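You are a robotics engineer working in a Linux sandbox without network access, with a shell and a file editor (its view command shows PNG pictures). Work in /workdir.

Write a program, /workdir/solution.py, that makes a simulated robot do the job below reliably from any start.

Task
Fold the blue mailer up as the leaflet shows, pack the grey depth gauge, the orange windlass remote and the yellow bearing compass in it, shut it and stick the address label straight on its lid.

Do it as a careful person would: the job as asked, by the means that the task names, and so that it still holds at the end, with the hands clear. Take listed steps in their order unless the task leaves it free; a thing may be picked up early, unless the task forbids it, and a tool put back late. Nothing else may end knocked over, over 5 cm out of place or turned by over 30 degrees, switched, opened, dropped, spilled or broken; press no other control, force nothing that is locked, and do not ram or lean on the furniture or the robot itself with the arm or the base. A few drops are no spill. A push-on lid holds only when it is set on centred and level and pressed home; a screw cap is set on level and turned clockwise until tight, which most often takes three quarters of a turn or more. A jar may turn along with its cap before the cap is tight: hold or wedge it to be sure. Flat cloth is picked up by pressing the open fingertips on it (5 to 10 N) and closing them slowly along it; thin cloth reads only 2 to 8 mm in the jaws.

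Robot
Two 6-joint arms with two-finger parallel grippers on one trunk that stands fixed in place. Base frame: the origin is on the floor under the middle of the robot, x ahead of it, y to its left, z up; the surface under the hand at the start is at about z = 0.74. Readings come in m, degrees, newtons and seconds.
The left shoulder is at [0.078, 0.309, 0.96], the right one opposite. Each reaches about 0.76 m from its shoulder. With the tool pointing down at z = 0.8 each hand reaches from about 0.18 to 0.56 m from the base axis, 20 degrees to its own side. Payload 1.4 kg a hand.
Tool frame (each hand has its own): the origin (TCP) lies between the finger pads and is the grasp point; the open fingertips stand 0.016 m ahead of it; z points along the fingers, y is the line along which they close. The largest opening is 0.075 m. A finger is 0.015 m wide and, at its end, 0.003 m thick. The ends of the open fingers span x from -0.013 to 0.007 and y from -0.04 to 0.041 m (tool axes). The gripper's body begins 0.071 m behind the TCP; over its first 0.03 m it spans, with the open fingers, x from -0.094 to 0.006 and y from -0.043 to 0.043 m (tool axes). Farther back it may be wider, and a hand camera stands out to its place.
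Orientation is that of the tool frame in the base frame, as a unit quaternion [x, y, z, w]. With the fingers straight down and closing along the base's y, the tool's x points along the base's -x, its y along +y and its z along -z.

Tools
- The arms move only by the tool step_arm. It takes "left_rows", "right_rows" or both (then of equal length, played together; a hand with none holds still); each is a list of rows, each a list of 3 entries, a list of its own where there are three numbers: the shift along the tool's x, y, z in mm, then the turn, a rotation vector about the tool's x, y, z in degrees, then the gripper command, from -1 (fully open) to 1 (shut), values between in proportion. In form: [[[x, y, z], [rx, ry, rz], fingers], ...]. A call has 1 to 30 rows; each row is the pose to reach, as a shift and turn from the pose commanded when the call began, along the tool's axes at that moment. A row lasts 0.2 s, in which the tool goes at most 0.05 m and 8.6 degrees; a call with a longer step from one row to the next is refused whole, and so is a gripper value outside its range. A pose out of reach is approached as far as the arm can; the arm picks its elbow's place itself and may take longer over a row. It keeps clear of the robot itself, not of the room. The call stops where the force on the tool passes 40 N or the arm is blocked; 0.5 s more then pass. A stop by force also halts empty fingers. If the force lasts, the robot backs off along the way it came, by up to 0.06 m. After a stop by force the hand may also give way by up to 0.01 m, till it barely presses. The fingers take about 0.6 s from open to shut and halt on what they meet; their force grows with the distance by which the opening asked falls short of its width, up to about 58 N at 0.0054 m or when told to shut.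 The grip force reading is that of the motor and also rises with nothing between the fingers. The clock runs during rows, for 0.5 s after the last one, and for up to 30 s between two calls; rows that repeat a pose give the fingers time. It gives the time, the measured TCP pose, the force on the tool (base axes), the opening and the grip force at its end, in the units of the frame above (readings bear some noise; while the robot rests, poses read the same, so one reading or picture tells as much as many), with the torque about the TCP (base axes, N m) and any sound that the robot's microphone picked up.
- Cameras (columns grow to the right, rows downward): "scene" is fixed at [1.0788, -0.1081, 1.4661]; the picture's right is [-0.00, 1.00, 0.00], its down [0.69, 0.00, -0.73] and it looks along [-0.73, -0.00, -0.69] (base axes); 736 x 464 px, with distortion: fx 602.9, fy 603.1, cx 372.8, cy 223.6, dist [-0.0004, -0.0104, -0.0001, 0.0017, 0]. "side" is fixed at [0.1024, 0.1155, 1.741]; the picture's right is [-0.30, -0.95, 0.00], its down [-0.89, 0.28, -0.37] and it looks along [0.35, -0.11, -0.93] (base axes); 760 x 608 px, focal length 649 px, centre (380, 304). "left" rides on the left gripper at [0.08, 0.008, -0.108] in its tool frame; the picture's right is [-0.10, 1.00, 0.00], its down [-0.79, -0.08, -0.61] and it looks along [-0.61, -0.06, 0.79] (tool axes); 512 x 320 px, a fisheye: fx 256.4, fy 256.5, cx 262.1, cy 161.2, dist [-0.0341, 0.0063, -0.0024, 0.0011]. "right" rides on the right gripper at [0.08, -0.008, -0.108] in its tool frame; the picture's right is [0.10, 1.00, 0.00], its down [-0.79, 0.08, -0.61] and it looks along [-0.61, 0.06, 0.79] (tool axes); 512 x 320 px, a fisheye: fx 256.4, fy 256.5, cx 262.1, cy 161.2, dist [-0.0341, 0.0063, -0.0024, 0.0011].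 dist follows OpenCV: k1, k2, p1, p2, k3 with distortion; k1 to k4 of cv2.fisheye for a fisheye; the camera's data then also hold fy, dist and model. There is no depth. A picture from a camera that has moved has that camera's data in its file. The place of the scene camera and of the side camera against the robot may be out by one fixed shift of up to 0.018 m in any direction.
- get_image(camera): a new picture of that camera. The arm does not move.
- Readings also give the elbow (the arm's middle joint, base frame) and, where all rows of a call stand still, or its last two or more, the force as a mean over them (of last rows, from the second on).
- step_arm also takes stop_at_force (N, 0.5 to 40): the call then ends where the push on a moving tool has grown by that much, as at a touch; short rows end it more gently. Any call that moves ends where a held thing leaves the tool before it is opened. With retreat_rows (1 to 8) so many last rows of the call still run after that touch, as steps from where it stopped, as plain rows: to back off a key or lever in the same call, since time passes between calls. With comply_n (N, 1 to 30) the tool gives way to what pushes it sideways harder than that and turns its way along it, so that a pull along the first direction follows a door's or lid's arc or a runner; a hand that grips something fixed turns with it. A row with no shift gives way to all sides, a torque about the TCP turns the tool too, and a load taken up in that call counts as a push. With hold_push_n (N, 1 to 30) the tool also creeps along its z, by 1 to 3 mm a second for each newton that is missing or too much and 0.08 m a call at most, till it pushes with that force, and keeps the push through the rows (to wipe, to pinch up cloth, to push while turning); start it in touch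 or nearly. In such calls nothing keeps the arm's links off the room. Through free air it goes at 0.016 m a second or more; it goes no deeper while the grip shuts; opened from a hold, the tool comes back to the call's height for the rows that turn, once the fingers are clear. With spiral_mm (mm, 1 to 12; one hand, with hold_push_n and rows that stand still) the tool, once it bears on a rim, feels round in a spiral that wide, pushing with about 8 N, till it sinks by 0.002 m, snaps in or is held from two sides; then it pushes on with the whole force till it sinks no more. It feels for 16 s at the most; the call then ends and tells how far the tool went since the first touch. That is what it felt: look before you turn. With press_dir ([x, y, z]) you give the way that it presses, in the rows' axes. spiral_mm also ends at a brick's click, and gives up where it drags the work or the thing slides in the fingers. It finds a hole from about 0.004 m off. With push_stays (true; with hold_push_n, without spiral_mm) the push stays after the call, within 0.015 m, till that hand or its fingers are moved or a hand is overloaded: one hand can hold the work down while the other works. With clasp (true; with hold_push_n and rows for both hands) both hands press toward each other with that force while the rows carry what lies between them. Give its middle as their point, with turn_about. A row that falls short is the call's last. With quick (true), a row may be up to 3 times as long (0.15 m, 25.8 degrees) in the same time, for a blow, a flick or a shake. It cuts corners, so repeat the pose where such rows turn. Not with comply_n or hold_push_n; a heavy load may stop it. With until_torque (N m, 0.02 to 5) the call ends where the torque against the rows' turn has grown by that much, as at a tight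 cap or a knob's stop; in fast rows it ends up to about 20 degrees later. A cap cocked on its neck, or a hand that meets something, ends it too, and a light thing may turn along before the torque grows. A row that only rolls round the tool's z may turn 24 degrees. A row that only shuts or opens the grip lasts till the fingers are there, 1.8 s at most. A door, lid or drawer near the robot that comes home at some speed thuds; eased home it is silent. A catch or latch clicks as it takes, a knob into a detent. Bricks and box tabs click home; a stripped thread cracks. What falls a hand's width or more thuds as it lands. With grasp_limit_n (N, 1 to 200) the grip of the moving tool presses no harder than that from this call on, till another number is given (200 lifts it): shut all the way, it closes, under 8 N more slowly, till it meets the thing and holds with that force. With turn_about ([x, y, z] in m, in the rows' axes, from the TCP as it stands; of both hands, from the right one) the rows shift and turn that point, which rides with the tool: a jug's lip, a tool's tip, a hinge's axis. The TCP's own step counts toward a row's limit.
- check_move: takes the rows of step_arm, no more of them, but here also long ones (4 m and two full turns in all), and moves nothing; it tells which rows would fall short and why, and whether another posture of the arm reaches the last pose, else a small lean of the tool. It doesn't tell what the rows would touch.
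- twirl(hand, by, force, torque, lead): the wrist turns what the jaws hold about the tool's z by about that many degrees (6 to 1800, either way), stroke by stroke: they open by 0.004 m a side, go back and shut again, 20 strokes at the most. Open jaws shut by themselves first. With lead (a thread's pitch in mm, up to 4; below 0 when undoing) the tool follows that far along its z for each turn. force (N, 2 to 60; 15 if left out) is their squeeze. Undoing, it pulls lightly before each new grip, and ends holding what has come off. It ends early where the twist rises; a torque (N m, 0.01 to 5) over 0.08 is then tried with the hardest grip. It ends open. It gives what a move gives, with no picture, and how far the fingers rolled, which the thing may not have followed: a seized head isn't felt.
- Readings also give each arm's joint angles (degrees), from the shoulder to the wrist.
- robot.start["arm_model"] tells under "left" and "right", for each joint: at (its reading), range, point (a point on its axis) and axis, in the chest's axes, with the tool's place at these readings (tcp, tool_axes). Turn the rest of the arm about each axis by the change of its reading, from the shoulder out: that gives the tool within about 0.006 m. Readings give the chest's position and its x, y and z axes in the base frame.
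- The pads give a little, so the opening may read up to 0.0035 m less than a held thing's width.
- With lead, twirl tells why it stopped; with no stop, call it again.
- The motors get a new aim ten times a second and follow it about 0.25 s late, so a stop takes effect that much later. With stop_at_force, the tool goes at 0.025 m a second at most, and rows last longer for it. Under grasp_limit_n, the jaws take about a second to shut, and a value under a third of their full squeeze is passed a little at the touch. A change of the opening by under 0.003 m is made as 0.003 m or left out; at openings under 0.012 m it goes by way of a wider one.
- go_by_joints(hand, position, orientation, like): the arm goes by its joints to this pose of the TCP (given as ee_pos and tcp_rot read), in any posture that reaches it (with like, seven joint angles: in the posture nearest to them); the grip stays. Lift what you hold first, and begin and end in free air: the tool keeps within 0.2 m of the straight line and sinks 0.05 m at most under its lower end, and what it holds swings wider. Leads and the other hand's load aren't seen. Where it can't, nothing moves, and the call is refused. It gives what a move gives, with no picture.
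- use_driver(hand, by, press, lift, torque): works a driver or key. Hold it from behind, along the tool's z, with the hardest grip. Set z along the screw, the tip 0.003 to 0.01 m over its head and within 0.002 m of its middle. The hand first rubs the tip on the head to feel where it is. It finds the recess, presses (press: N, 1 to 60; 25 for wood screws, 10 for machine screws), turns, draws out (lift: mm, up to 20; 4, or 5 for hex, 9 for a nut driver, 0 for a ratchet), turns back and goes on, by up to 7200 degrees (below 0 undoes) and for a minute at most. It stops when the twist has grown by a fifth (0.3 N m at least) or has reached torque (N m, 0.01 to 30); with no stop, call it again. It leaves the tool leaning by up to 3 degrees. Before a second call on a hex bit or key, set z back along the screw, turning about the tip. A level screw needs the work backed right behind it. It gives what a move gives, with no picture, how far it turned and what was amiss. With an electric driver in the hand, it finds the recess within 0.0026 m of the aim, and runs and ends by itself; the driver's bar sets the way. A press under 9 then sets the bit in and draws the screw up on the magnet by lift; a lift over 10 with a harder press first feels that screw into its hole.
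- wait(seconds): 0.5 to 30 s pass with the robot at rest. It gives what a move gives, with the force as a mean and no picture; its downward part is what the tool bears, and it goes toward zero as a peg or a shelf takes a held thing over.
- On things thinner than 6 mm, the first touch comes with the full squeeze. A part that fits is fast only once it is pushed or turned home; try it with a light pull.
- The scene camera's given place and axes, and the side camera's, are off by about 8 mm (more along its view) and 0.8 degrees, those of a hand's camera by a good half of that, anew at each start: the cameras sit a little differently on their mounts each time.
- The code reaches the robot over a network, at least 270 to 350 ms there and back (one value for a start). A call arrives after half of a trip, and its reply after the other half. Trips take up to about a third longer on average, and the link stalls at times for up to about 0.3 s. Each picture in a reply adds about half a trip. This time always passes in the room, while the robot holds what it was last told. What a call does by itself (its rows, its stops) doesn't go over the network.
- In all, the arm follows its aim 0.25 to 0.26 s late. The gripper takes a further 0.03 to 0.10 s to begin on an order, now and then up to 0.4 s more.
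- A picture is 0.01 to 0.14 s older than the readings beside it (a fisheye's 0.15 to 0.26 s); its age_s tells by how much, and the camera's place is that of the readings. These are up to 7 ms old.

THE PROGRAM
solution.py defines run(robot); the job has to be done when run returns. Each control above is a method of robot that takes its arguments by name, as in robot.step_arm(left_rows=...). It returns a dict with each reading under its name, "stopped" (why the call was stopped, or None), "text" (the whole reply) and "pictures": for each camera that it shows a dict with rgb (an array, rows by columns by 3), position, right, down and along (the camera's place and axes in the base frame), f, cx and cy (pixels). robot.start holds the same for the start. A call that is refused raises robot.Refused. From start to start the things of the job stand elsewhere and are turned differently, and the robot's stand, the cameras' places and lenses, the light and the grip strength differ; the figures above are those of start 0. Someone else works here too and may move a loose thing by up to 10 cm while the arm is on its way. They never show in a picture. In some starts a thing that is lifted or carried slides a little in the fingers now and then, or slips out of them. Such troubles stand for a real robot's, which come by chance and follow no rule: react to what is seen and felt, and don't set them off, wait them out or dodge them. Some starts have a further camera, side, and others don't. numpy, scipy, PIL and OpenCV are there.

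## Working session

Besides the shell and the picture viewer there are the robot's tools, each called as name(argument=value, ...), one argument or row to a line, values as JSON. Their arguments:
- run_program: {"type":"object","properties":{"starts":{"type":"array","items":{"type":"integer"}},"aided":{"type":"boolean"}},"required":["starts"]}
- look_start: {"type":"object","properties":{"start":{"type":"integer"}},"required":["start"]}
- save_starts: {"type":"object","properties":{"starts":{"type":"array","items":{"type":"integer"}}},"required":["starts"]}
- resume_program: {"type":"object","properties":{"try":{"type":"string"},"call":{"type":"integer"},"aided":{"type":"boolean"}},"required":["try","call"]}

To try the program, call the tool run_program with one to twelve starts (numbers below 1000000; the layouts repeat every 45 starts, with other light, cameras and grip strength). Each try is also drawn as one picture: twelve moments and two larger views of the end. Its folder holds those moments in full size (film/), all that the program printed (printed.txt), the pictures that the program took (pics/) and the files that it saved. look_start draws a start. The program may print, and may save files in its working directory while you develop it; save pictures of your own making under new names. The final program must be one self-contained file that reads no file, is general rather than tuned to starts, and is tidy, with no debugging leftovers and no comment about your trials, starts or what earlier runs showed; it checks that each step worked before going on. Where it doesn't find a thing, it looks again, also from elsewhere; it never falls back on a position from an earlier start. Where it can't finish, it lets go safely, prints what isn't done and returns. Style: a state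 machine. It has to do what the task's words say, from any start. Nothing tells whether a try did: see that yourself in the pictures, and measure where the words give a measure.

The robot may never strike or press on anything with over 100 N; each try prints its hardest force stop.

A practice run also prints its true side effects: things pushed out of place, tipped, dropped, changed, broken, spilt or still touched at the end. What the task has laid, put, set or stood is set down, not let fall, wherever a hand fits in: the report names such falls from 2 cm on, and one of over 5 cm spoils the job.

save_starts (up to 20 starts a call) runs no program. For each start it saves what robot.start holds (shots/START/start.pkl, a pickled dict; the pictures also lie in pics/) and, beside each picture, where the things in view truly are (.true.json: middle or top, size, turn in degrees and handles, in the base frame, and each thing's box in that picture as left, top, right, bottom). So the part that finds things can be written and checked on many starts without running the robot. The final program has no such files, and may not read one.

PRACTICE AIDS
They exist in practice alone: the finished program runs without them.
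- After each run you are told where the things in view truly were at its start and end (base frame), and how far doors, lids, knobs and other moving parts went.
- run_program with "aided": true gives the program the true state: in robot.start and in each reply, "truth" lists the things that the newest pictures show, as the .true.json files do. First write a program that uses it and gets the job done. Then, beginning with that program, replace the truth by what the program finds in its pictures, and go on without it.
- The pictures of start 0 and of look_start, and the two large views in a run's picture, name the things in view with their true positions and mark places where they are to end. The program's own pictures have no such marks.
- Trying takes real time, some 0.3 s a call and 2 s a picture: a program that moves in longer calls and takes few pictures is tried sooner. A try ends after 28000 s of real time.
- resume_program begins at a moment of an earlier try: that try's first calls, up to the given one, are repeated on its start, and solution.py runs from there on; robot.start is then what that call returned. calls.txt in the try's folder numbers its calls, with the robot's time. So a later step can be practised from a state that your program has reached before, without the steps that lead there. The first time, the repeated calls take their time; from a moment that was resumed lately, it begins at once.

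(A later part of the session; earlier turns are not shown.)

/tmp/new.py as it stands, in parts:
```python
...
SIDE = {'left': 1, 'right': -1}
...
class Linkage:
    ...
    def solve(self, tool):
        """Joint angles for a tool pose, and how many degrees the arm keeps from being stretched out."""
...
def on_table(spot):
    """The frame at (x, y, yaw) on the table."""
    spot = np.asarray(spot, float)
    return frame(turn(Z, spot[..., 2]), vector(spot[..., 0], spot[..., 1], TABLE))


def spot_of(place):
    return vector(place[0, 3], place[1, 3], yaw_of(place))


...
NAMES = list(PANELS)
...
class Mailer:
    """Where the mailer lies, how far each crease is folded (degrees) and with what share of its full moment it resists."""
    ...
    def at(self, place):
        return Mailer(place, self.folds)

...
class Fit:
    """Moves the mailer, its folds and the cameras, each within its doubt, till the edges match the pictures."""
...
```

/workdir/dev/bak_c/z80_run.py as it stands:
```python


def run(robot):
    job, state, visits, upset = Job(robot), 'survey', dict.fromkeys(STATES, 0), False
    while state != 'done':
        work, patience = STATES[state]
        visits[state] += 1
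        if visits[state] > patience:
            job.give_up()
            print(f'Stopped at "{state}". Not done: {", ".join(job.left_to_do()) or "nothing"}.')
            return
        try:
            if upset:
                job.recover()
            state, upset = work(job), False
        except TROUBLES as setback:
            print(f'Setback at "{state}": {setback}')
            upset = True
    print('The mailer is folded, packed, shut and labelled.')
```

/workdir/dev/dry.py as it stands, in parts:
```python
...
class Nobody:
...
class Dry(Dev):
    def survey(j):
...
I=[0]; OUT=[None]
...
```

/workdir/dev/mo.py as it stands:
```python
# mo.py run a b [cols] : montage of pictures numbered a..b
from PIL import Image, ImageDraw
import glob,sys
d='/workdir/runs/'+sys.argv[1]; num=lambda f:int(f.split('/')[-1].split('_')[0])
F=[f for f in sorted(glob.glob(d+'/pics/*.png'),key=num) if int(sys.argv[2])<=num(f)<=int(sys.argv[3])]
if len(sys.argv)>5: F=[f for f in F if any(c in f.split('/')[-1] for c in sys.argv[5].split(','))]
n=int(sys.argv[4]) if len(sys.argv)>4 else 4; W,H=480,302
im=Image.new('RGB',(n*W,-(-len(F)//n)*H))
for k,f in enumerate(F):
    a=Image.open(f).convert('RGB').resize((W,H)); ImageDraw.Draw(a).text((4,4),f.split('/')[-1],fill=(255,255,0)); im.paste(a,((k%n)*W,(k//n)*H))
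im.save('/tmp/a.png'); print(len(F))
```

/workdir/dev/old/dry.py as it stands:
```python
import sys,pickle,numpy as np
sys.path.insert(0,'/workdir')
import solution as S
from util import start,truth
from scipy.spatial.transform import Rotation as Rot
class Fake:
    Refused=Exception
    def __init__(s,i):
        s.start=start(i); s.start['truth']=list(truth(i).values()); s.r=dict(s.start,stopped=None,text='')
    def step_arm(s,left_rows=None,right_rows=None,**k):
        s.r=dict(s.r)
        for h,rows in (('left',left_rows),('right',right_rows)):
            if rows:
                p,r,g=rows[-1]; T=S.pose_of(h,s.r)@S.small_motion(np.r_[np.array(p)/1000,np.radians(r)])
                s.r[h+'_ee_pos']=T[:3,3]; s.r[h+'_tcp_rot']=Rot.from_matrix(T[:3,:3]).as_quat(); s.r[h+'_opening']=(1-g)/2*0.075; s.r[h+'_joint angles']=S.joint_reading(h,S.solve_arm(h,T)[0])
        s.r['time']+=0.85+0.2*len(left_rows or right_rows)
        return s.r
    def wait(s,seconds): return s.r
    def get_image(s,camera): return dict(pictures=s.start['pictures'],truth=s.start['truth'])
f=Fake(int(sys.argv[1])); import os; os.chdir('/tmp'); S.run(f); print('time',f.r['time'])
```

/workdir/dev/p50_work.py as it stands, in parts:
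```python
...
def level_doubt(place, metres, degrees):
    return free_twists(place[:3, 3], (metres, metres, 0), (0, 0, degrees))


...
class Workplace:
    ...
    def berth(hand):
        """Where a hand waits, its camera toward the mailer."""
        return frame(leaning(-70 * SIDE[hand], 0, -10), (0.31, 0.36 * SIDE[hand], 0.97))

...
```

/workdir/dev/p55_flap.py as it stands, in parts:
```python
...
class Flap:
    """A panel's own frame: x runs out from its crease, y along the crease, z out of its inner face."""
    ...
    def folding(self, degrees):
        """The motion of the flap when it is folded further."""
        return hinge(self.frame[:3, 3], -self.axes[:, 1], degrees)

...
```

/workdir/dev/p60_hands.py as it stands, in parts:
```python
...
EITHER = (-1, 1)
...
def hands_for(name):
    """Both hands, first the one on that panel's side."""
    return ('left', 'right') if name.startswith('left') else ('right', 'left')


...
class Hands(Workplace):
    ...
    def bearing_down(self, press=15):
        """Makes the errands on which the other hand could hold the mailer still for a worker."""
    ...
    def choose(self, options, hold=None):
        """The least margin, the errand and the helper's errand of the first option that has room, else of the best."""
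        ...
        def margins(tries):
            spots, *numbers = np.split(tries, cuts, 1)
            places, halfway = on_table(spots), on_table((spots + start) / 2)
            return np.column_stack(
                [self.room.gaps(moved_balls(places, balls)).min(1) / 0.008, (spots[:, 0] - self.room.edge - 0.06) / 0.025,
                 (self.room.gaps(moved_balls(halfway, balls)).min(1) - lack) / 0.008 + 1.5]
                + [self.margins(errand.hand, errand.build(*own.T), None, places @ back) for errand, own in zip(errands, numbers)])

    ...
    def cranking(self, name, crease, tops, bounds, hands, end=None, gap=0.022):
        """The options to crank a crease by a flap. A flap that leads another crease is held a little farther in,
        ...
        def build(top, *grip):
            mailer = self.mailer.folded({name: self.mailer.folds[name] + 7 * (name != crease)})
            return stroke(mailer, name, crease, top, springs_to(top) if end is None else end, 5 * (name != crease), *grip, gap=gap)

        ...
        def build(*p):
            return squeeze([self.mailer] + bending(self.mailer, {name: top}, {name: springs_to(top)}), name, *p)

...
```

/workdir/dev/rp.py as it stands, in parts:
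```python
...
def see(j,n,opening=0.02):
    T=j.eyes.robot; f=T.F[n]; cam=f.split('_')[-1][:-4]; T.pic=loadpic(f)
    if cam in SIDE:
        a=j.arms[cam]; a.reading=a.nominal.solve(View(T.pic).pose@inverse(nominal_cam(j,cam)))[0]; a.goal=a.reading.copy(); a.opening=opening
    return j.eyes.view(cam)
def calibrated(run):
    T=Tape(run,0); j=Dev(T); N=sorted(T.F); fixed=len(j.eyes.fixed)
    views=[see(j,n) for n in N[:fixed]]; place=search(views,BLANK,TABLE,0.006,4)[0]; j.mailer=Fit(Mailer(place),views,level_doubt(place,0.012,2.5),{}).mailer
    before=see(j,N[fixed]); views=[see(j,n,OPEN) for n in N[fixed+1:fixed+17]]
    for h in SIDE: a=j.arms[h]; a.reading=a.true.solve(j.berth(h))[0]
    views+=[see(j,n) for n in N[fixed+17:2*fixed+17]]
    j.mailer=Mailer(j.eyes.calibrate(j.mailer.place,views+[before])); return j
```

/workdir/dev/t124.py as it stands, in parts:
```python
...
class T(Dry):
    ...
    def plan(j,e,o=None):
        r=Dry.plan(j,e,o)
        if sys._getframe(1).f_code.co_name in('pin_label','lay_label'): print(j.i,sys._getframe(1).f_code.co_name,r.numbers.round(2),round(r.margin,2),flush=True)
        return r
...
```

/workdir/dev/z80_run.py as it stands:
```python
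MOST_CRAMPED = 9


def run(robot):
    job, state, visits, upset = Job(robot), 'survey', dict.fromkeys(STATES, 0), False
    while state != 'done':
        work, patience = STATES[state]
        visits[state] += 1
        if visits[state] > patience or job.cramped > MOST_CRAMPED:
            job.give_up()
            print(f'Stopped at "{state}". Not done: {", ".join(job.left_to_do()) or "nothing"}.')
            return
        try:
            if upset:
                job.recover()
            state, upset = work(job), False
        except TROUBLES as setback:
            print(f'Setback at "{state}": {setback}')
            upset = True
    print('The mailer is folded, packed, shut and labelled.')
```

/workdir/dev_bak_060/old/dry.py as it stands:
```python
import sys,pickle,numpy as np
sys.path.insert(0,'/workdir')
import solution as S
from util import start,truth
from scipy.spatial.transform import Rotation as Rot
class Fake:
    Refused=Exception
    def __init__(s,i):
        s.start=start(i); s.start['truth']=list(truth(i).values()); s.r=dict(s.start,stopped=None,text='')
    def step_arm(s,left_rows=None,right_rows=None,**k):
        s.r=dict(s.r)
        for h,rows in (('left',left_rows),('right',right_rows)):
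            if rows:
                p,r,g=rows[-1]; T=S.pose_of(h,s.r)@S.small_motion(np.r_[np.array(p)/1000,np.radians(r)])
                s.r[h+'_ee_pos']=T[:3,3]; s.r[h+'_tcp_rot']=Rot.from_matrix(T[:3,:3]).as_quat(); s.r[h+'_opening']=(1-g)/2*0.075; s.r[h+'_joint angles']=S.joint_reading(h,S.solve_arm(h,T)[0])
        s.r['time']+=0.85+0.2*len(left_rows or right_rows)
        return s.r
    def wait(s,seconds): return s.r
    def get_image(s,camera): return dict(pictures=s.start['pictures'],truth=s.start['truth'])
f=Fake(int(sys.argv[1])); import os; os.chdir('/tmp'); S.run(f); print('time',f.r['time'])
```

View /tmp/a.png

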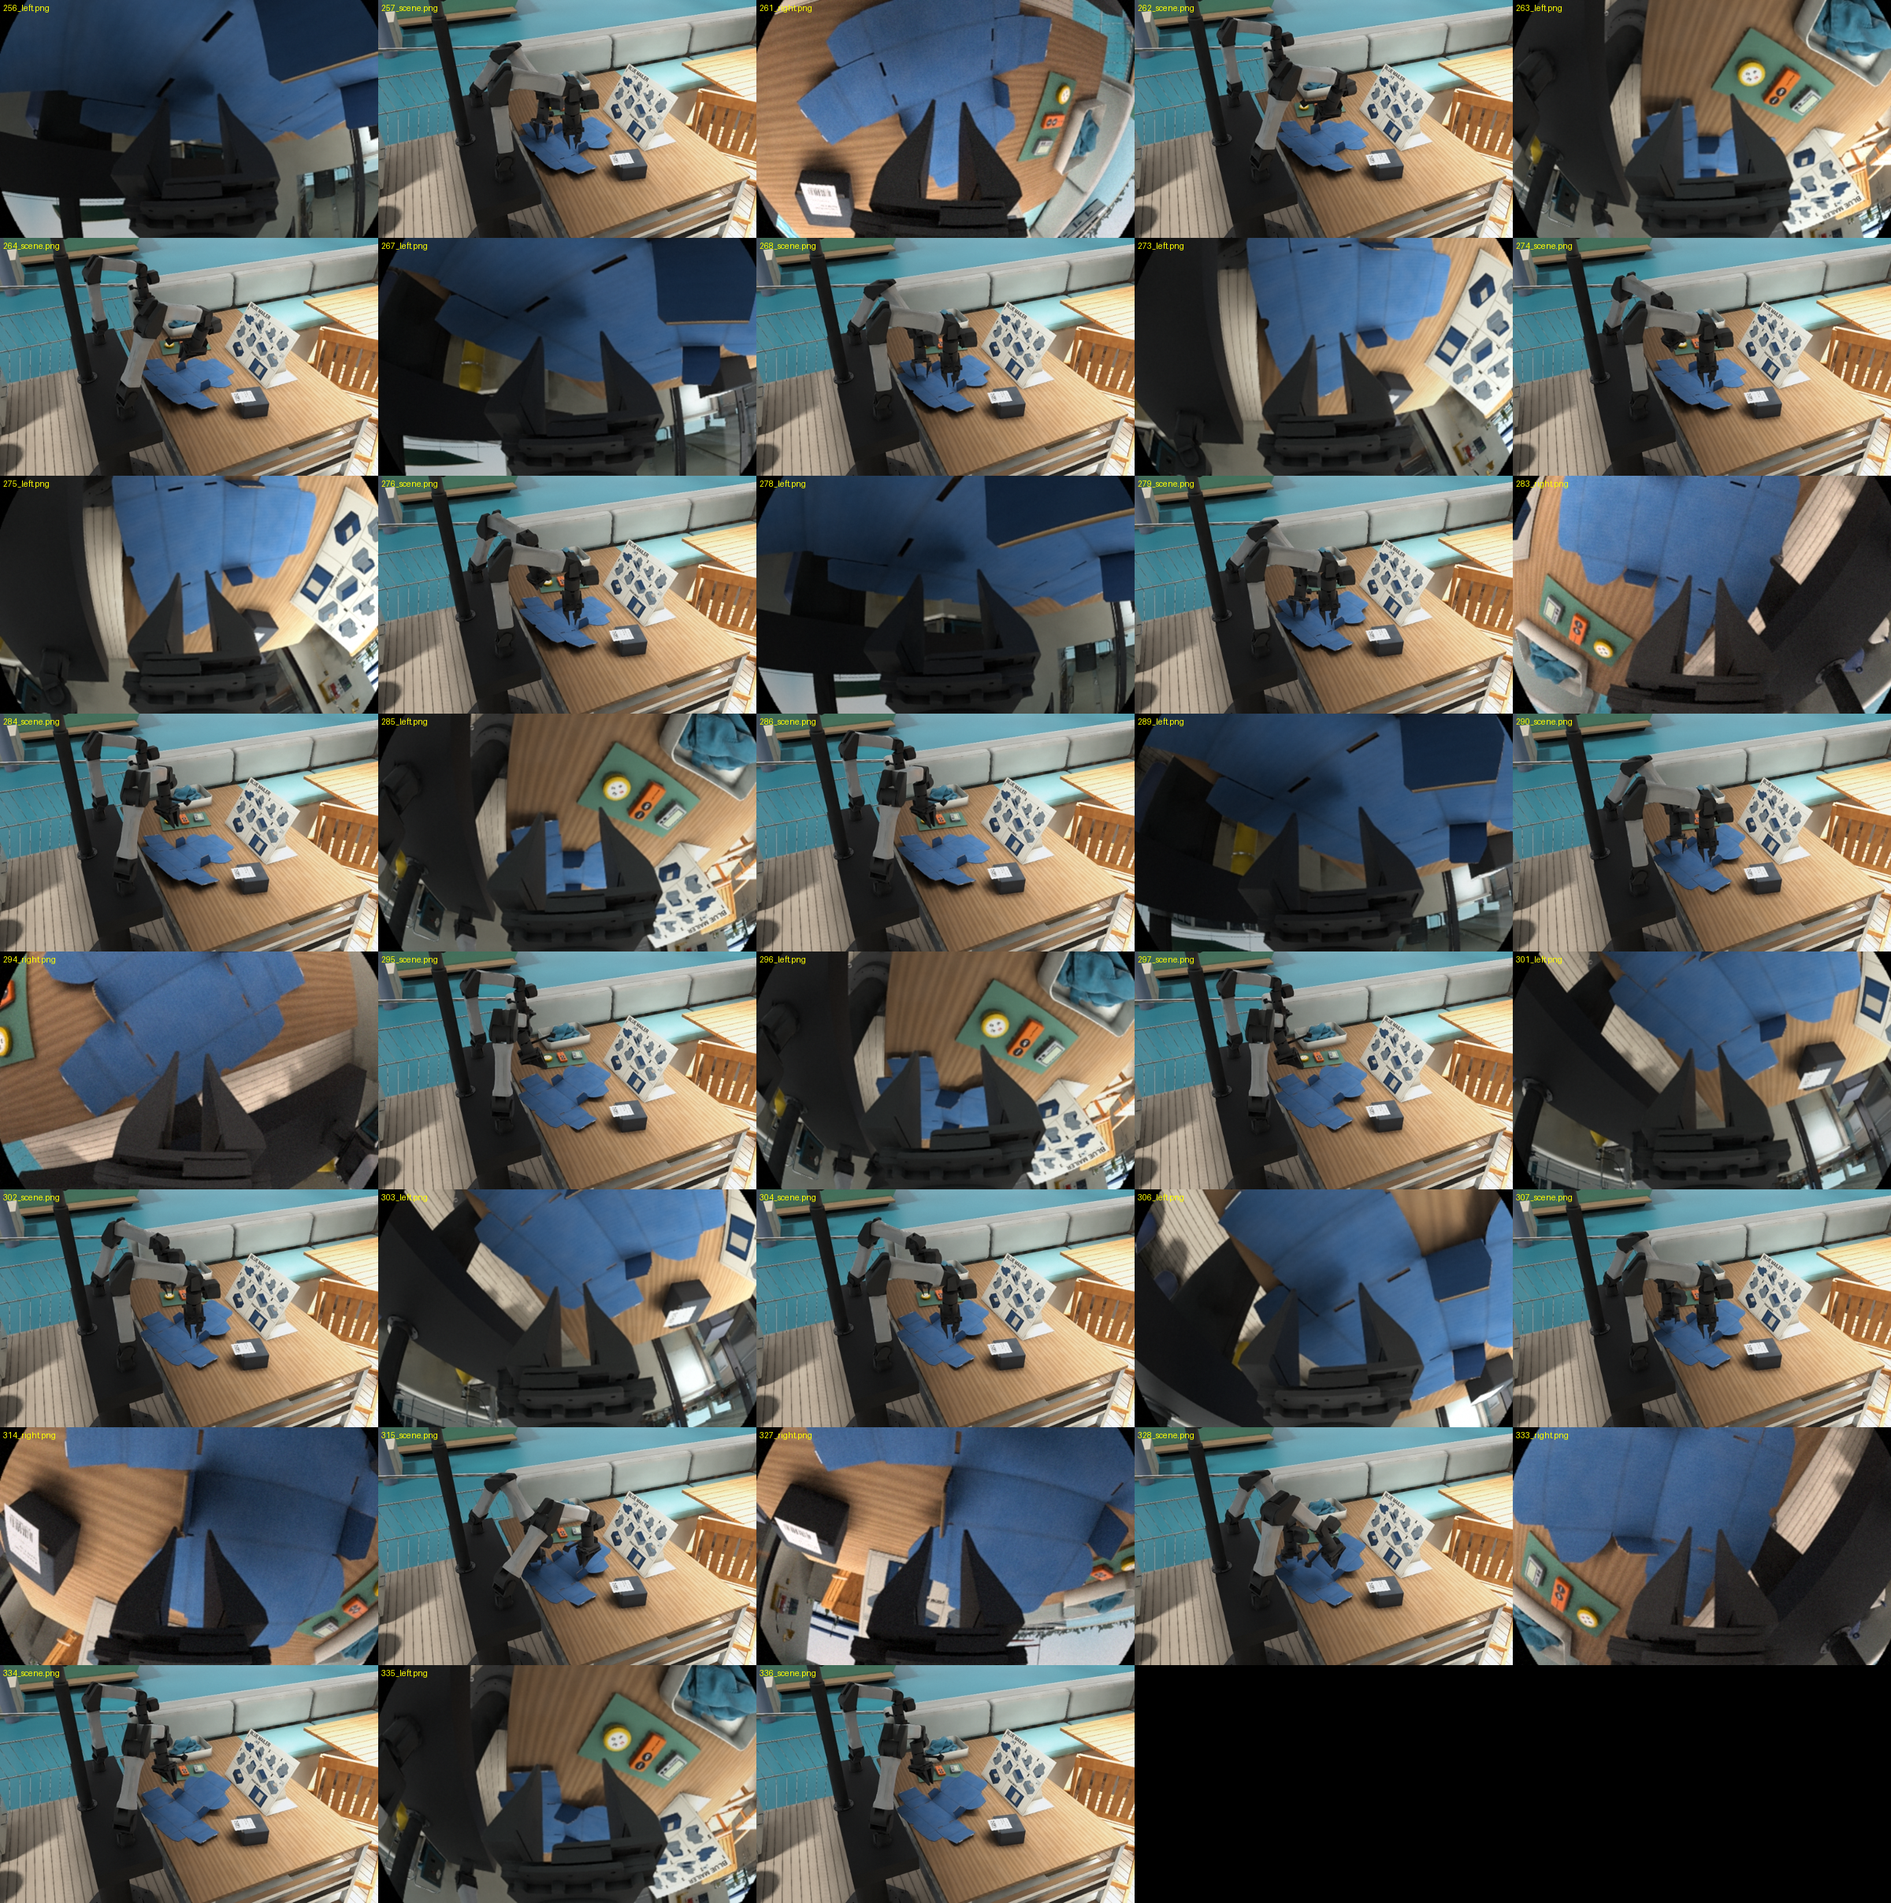

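```bash
cd /workdir/dev; export OMP_NUM_THREADS=1 OPENBLAS_NUM_THREADS=1
cat > t126.py <<'E'
import sys; sys.argv=sys.argv[:1]
from dry import *
I[0]=6; OUT[0]=open('/tmp/d.txt','w'); R=Nobody(6); j=Dry(R); R.job=j; j.survey()
j.mailer=Mailer(on_table((.357,-.01,-10)),{'front':93.9,'back':43.9,'left front ear':-38,'right front ear':-38,'left back ear':89,'right back ear':69,'left inner':15,'right inner':15})
for h in SIDE: a=j.arms[h]; a.reading=a.true.solve(j.berth(h))[0]; a.goal=a.reading.copy()
for name in ('right front ear','left front ear'):
  for top in (147,75,40):
    t=time.time(); opts=j.cranking(name,name,[top],[(-0.112,-0.085),(0.02,0.045),(-130,130),EITHER],hands_for(name),85 if top>100 else None)
    w=j.plan(opts[0][0]); print(name,top,'alone %.2f'%w.margin,w.numbers.round(3),j.margins(w.hand,w.build(*w.numbers[:,None])).round(1),flush=True)
    if w.margin>0: m,w,h=j.choose(opts[:1],j.bearing_down()); print('   team %.2f'%m,'%.0fs'%(time.time()-t),flush=True)
E
cat > t127.py <<'E'
from rp import *
import pickle
j=calibrated('086_start142')
def tipped(m,d): return m.at(Flap(m,'back').folding(-d)@m.place)
base=Mailer(on_table((0.354,-0.075,17)),{'back':27,'left back ear':90,'right back ear':88,'left inner':15,'right inner':15})
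for ns,op in (((242,243),.02),((247,248),.02),((249,250),.05),((256,257),.06),((261,262),.02),((263,264),.06),((267,268),.06),((273,274),.02),((283,284),.02),((289,290),.06),((294,295),.02),((306,307),.06)):
    views=[see(j,n,op) for n in ns]; d=dict.fromkeys(NAMES[1:],0.7)
    r=[Fit(m,views,level_doubt(m.place,0.006,2),d) for m in (base,tipped(base,13),tipped(base,27))]
    print(ns,[('%.2f'%f.quality,int(f.score),spot_of(tipped(f.mailer,-a).place).round(3).tolist()) for f,a in zip(r,(0,13,27))],flush=True)
E
(timeout 150 python3 t126.py > /tmp/t126.txt 2>&1 &) ; (timeout 150 python3 t127.py > /tmp/t127.txt 2>&1 &)
grep -n "wait" ../runs/086_start145/calls.txt | cut -c1-60 | tr '\n' ';'; python3 mo.py 086_start145 560 760 5 left
```

```text
54:54 130.5 s wait;70:70 178.1 s wait;86:86 223.7 s wait;118:118 289.4 s wait;136:136 338.5 s wait;172:172 404.7 s wait;205:205 477.2 s wait;230:230 540.7 s wait;256:256 598.1 s wait;276:276 640.0 s wait;309:309 700.2 s wait;321:321 729.1 s wait;340:340 773.4 s wait;375:375 871.2 s wait;405:405 954.7 s wait;457:457 1083.6 s wait;497:497 1176.9 s wait;537:537 1253.9 s wait;595:595 1368.3 s wait;644:644 1465.4 s wait;690:690 1546.1 s wait;738:738 1628.3 s wait;823:823 1799.4 s wait;876:876 1907.5 s wait;935:935 2016.6 s wait;996:996 2140.6 s wait;1045:1045 2230.8 s wait;1103:1103 2338.7 s wait;1166:1166 2450.7 s wait;1221:1221 2562.4 s wait;1285:1285 2684.7 s wait;1341:1341 2787.8 s wait;1393:1393 2882.6 s wait;1444:1444 2972.7 s wait;1498:1498 3077.8 s wait;1550:1550 3170.9 s wait;1605:1605 3261.9 s wait;1655:1655 3343.6 s wait;14
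```

View /tmp/a.png

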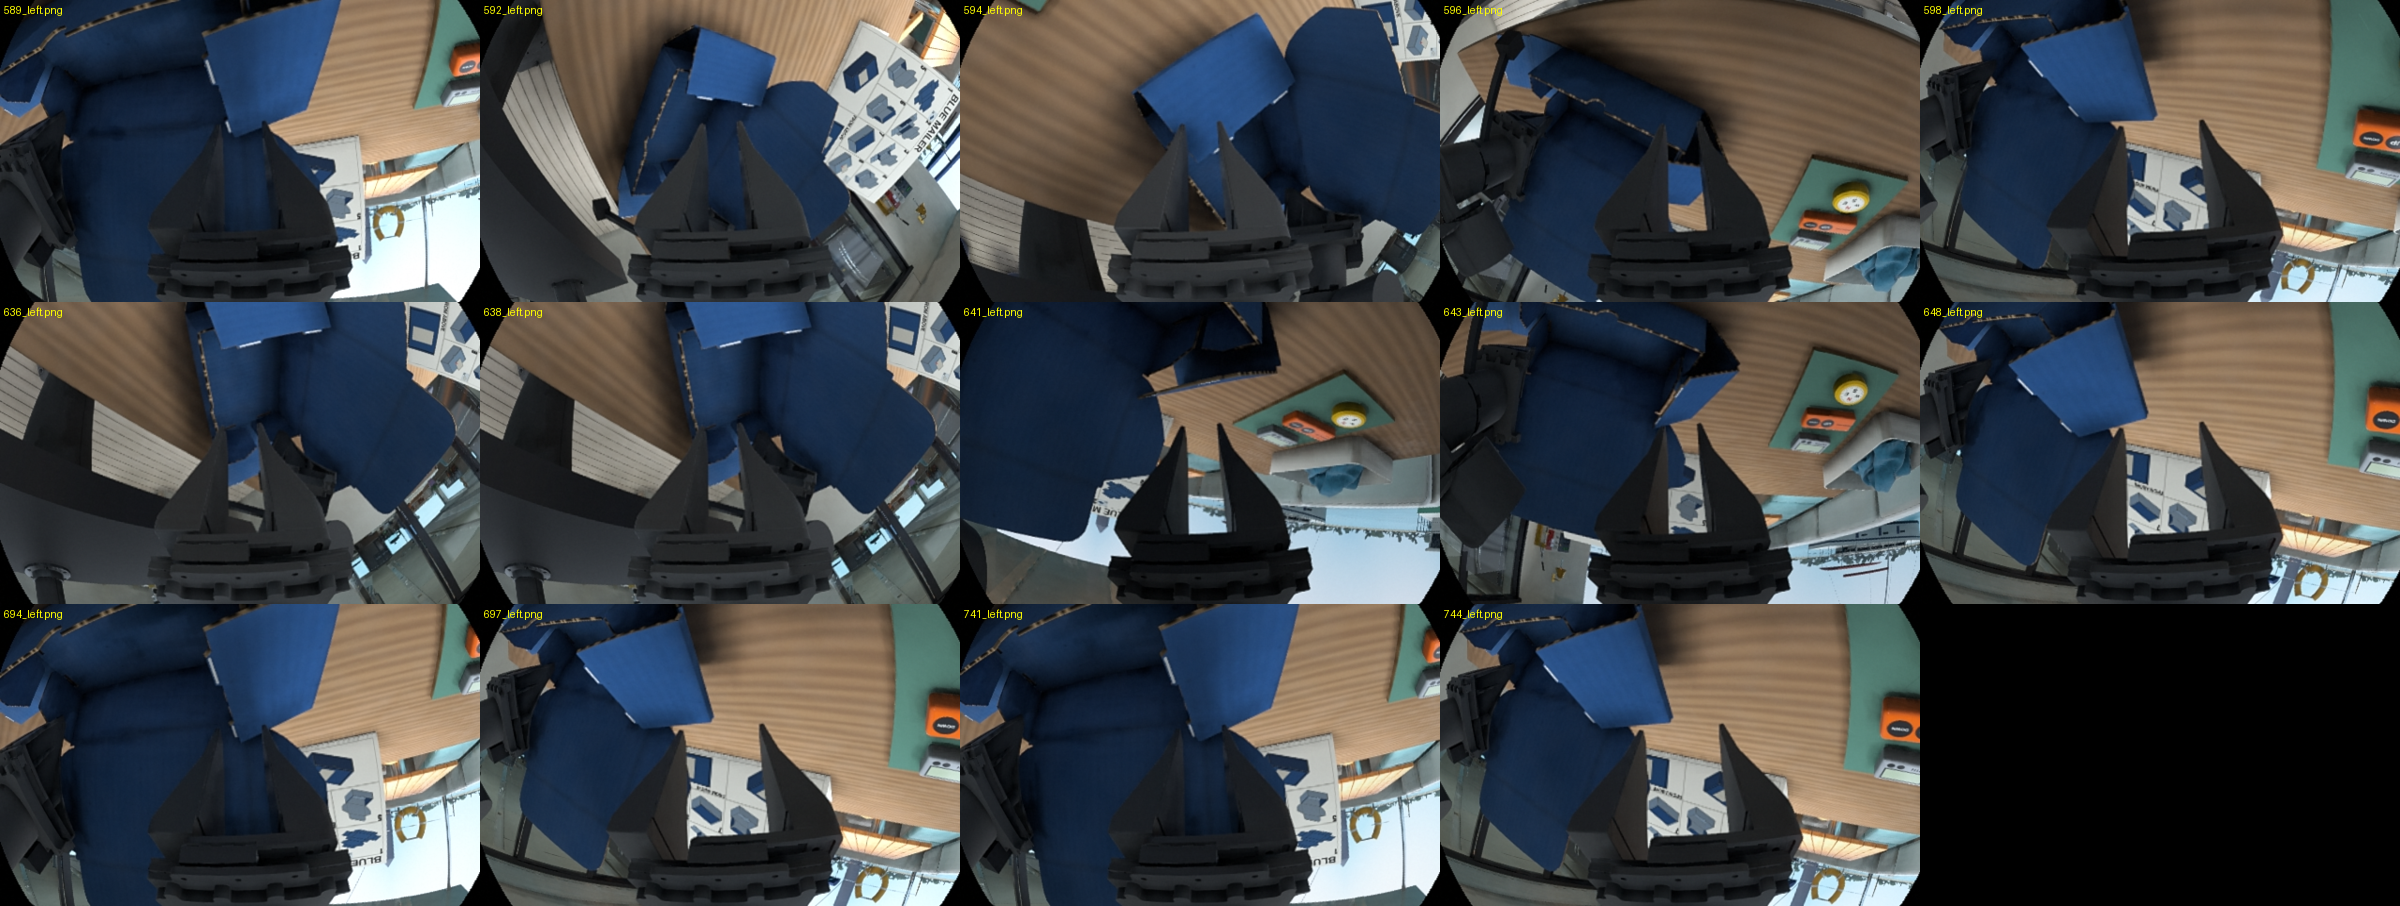

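```bash
cd /workdir/dev; sed -n 484,560p ../runs/086_start145/calls.txt | awk '{printf "%s %s %s; ",$1,$2,substr($4,1,4)}'; echo; python3 mo.py 086_start145 495 590 4 left,right; sleep 20; cat /tmp/t126.txt /tmp/t127.txt
```

```text
484 1145.9 get_; 485 1146.5 get_; 486 1151.5 step; 487 1155.6 step; 488 1156.7 step; 489 1157.8 step; 490 1158.8 step; 491 1159.1 get_; 492 1159.7 get_; 493 1161.2 step; 494 1163.8 step; 495 1170.7 step; 496 1172.0 step; 497 1176.9 wait; 498 1180.3 step; 499 1180.7 get_; 500 1181.2 get_; 501 1189.2 step; 502 1189.5 get_; 503 1205.6 step; 504 1206.0 get_; 505 1206.5 get_; 506 1207.9 step; 507 1209.0 step; 508 1210.0 step; 509 1213.3 step; 510 1215.1 step; 511 1216.2 step; 512 1217.2 step; 513 1218.3 step; 514 1219.3 step; 515 1220.4 step; 516 1221.8 step; 517 1222.8 step; 518 1223.8 step; 519 1225.1 step; 520 1226.3 step; 521 1227.4 step; 522 1228.6 step; 523 1229.7 step; 524 1230.7 step; 525 1232.0 step; 526 1233.0 step; 527 1234.2 step; 528 1235.4 step; 529 1236.5 step; 530 1237.6 step; 531 1239.1 step; 532 1240.2 step; 533 1241.3 step; 534 1242.8 step; 535 1243.9 step; 536 1245.0 step; 537 1253.9 wait; 538 1255.3 step; 539 1256.4 step; 540 1257.5 step; 541 1259.4 step; 542 1260.9 step; 543 1262.3 step; 544 1263.7 step; 545 1265.0 step; 546 1266.4 step; 547 1268.4 step; 548 1270.0 step; 549 1272.1 step; 550 1273.5 step; 551 1274.9 step; 552 1276.2 step; 553 1277.7 step; 554 1279.1 step; 555 1280.8 step; 556 1283.5 step; 557 1283.8 get_; 558 1284.4 get_; 559 1290.7 step; 560 1291.0 get_; 
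8
right front ear 147 alone -5.58 [  -0.109    0.02  -100.341   -0.027] [[-5.6  1.8  2.   1.9  2.  -0.6  1.6  1.9]]
right front ear 75 alone 0.70 [ -0.109   0.035 -96.833  -0.776] [[0.7 2.  2.  1.9 2.  0.7 0.8 2. ]]
   team 0.71 5s
right front ear 40 alone 1.47 [ -0.106   0.033 -80.085  -0.693] [[3.3 1.6 2.  1.9 2.  1.5 1.6 1.9]]
   team 1.46 4s
left front ear 147 alone -2.17 [-0.097  0.045 63.798 -0.288] [[-2.2  1.6  2.   1.9  2.  -1.   0.9  1.8]]
left front ear 75 alone -0.80 [ -0.109   0.02  121.01    0.783] [[-0.8  1.8  2.   1.9  2.  -0.7  1.6  1.7]]
left front ear 40 alone 1.10 [-0.106  0.032 82.231  0.671] [[1.1 2.  2.  1.9 2.  1.3 1.6 1.9]]
   team 0.93 4s
(242, 243) [('0.16', -302, [0.356, -0.073, 14.046]), ('0.46', -44, [0.34, -0.081, 13.05]), ('0.14', -226, [0.349, -0.075, 17.595])]
(247, 248) [('0.06', -462, [0.35, -0.084, 14.742]), ('0.19', -334, [0.347, -0.077, 13.66]), ('0.59', 96, [0.341, -0.074, 13.903])]
(249, 250) [('0.11', -417, [0.347, -0.078, 14.765]), ('0.23', -281, [0.347, -0.075, 15.883]), ('0.56', 68, [0.34, -0.08, 13.968])]
(256, 257) [('0.15', -368, [0.356, -0.074, 14.72]), ('0.38', -133, [0.338, -0.083, 14.023]), ('0.38', -82, [0.335, -0.08, 14.238])]
(261, 262) [('0.12', -326, [0.343, -0.089, 15.741]), ('0.37', -113, [0.344, -0.082, 14.893]), ('0.50', 21, [0.339, -0.075, 14.17])]
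(263, 264) [('0.13', -333, [0.346, -0.08, 15.465]), ('0.28', -187, [0.346, -0.078, 16.292]), ('0.62', 113, [0.339, -0.081, 14.659])]
(267, 268) [('0.19', -292, [0.355, -0.078, 15.347]), ('0.27', -204, [0.335, -0.086, 15.312]), ('0.25', -191, [0.345, -0.077, 15.467])]
(273, 274) [('0.16', -372, [0.339, -0.083, 15.594]), ('0.26', -253, [0.342, -0.082, 15.988]), ('0.56', 75, [0.34, -0.081, 14.936])]
(283, 284) [('0.09', -510, [0.345, -0.086, 15.74]), ('0.27', -288, [0.339, -0.081, 14.217]), ('0.60', 119, [0.338, -0.081, 15.306])]
(289, 290) [('0.33', -159, [0.336, -0.083, 15.971]), ('0.38', -99, [0.335, -0.084, 15.757]), ('0.11', -283, [0.346, -0.079, 22.282])]
(294, 295) [('0.42', -59, [0.34, -0.083, 15.058]), ('0.48', -9, [0.337, -0.08, 15.648]), ('0.13', -238, [0.35, -0.077, 20.496])]
(306, 307) [('0.38', -121, [0.337, -0.084, 16.036]), ('0.47', -22, [0.335, -0.084, 15.709]), ('0.08', -389, [0.354, -0.079, 16.993])]
```

View /tmp/a.png

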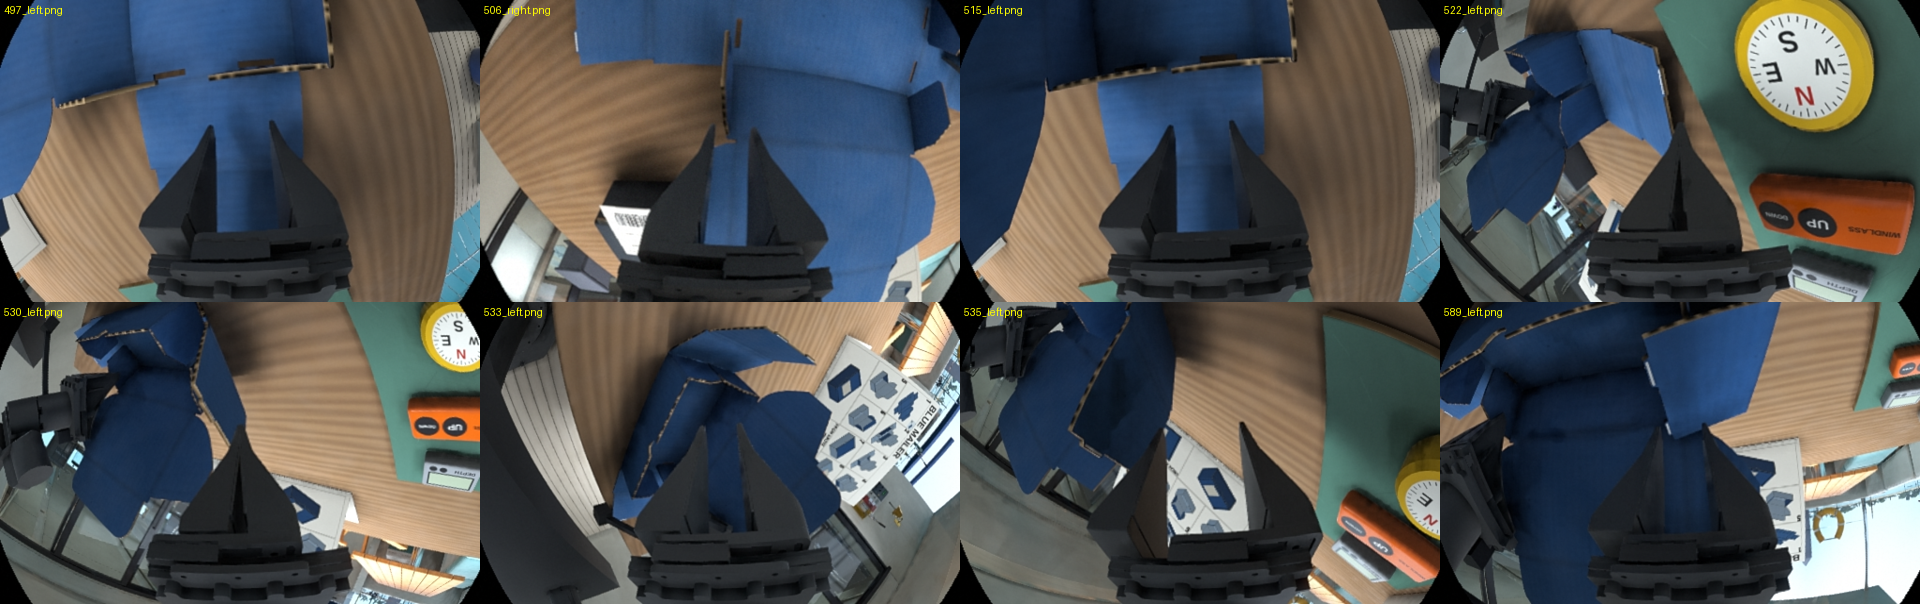

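```bash
cd /workdir/dev; export OMP_NUM_THREADS=1 OPENBLAS_NUM_THREADS=1; mkdir -p bak_d; cp p[0-9][0-9]_*.py z80_run.py bak_d/
grep -n "def twist\b" -A6 p10_base.py;  grep -n "def free_twists" -A8 p*.py; grep -n "def spot_of" -A4 p*.py; grep -n "def yaw_of" -A4 p*.py; grep -n "def hinge" -A5 p*.py; grep -n "def twisted" -A5 p*.py; grep -n "^TROUBLES" p*.py
for r in ../runs/07[68]* ../runs/08[26]*; do echo -n "${r##*start}:$(awk '$4=="wait"{if(p && $2-p>8.5 && $2-p<9.6) n++} {p=$2} END{print n+0}' $r/calls.txt) "; done
```

```text
106:def twist(point, axis):
107-    """Unit turn about a line as (shift of the origin, rotation vector)."""
108-    return np.concatenate(np.broadcast_arrays(cross(point, axis), axis), -1)
109-
110-
111-def free_twists(point, metres, degrees):
112-    """Six twists, one a column: shifts along and turns about the base's axes."""
p10_base.py:111:def free_twists(point, metres, degrees):
p10_base.py-112-    """Six twists, one a column: shifts along and turns about the base's axes."""
p10_base.py-113-    shifts = np.eye(3, 6) * np.broadcast_to(metres, 3)[:, None]
p10_base.py-114-    return np.vstack([shifts, scaled(twist(point, np.eye(3)), np.radians(degrees))]).T
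p10_base.py-115-
p10_base.py-116-
p10_base.py-117-def twisted(m, six):
p10_base.py-118-    """The frame m after a small twist."""
p10_base.py-119-    return frame(small_motion(six)[:3, :3] @ m[:3, :3], m[:3, 3] + six[:3] + cross(six[3:], m[:3, 3]))
p20_model.py:17:def spot_of(place):
p20_model.py-18-    return vector(place[0, 3], place[1, 3], yaw_of(place))
p20_model.py-19-
p20_model.py-20-
p20_model.py-21-def mirrored(half):
p10_base.py:87:def yaw_of(m):
p10_base.py-88-    return np.degrees(np.arctan2(m[..., 1, 0], m[..., 0, 0]))
p10_base.py-89-
p10_base.py-90-
p10_base.py-91-def rotvec(rotation):
p10_base.py:81:def hinge(point, axis, degrees):
p10_base.py-82-    """A turn about the line through a point."""
p10_base.py-83-    r = turn(axis, degrees)
p10_base.py-84-    return frame(r, point - turned(r, point))
p10_base.py-85-
p10_base.py-86-
p10_base.py:117:def twisted(m, six):
p10_base.py-118-    """The frame m after a small twist."""
p10_base.py-119-    return frame(small_motion(six)[:3, :3] @ m[:3, :3], m[:3, 3] + six[:3] + cross(six[3:], m[:3, 3]))
p10_base.py-120-
p10_base.py-121-
p10_base.py-122-# ---------------------------------------------------------------- the arms
p40_arm.py:17:TROUBLES = (Setback, ValueError, cv2.error)  # the latter two come from fits to pictures that show too little
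100:2 101:0 102:2 103:2 104:2 105:2 106:2 107:2 108:2 109:2 110:2 111:2 112:2 113:2 114:2 115:2 116:2 117:2 118:0 119:2 120:2 121:2 122:2 123:2 124:2 125:2 126:2 127:2 128:2 129:2 130:2 131:2 132:2 133:2 134:2 135:21 136:2 137:2 138:2 139:2 140:2 141:0 142:0 143:2 144:2 145:21 146:2 147:2 
```

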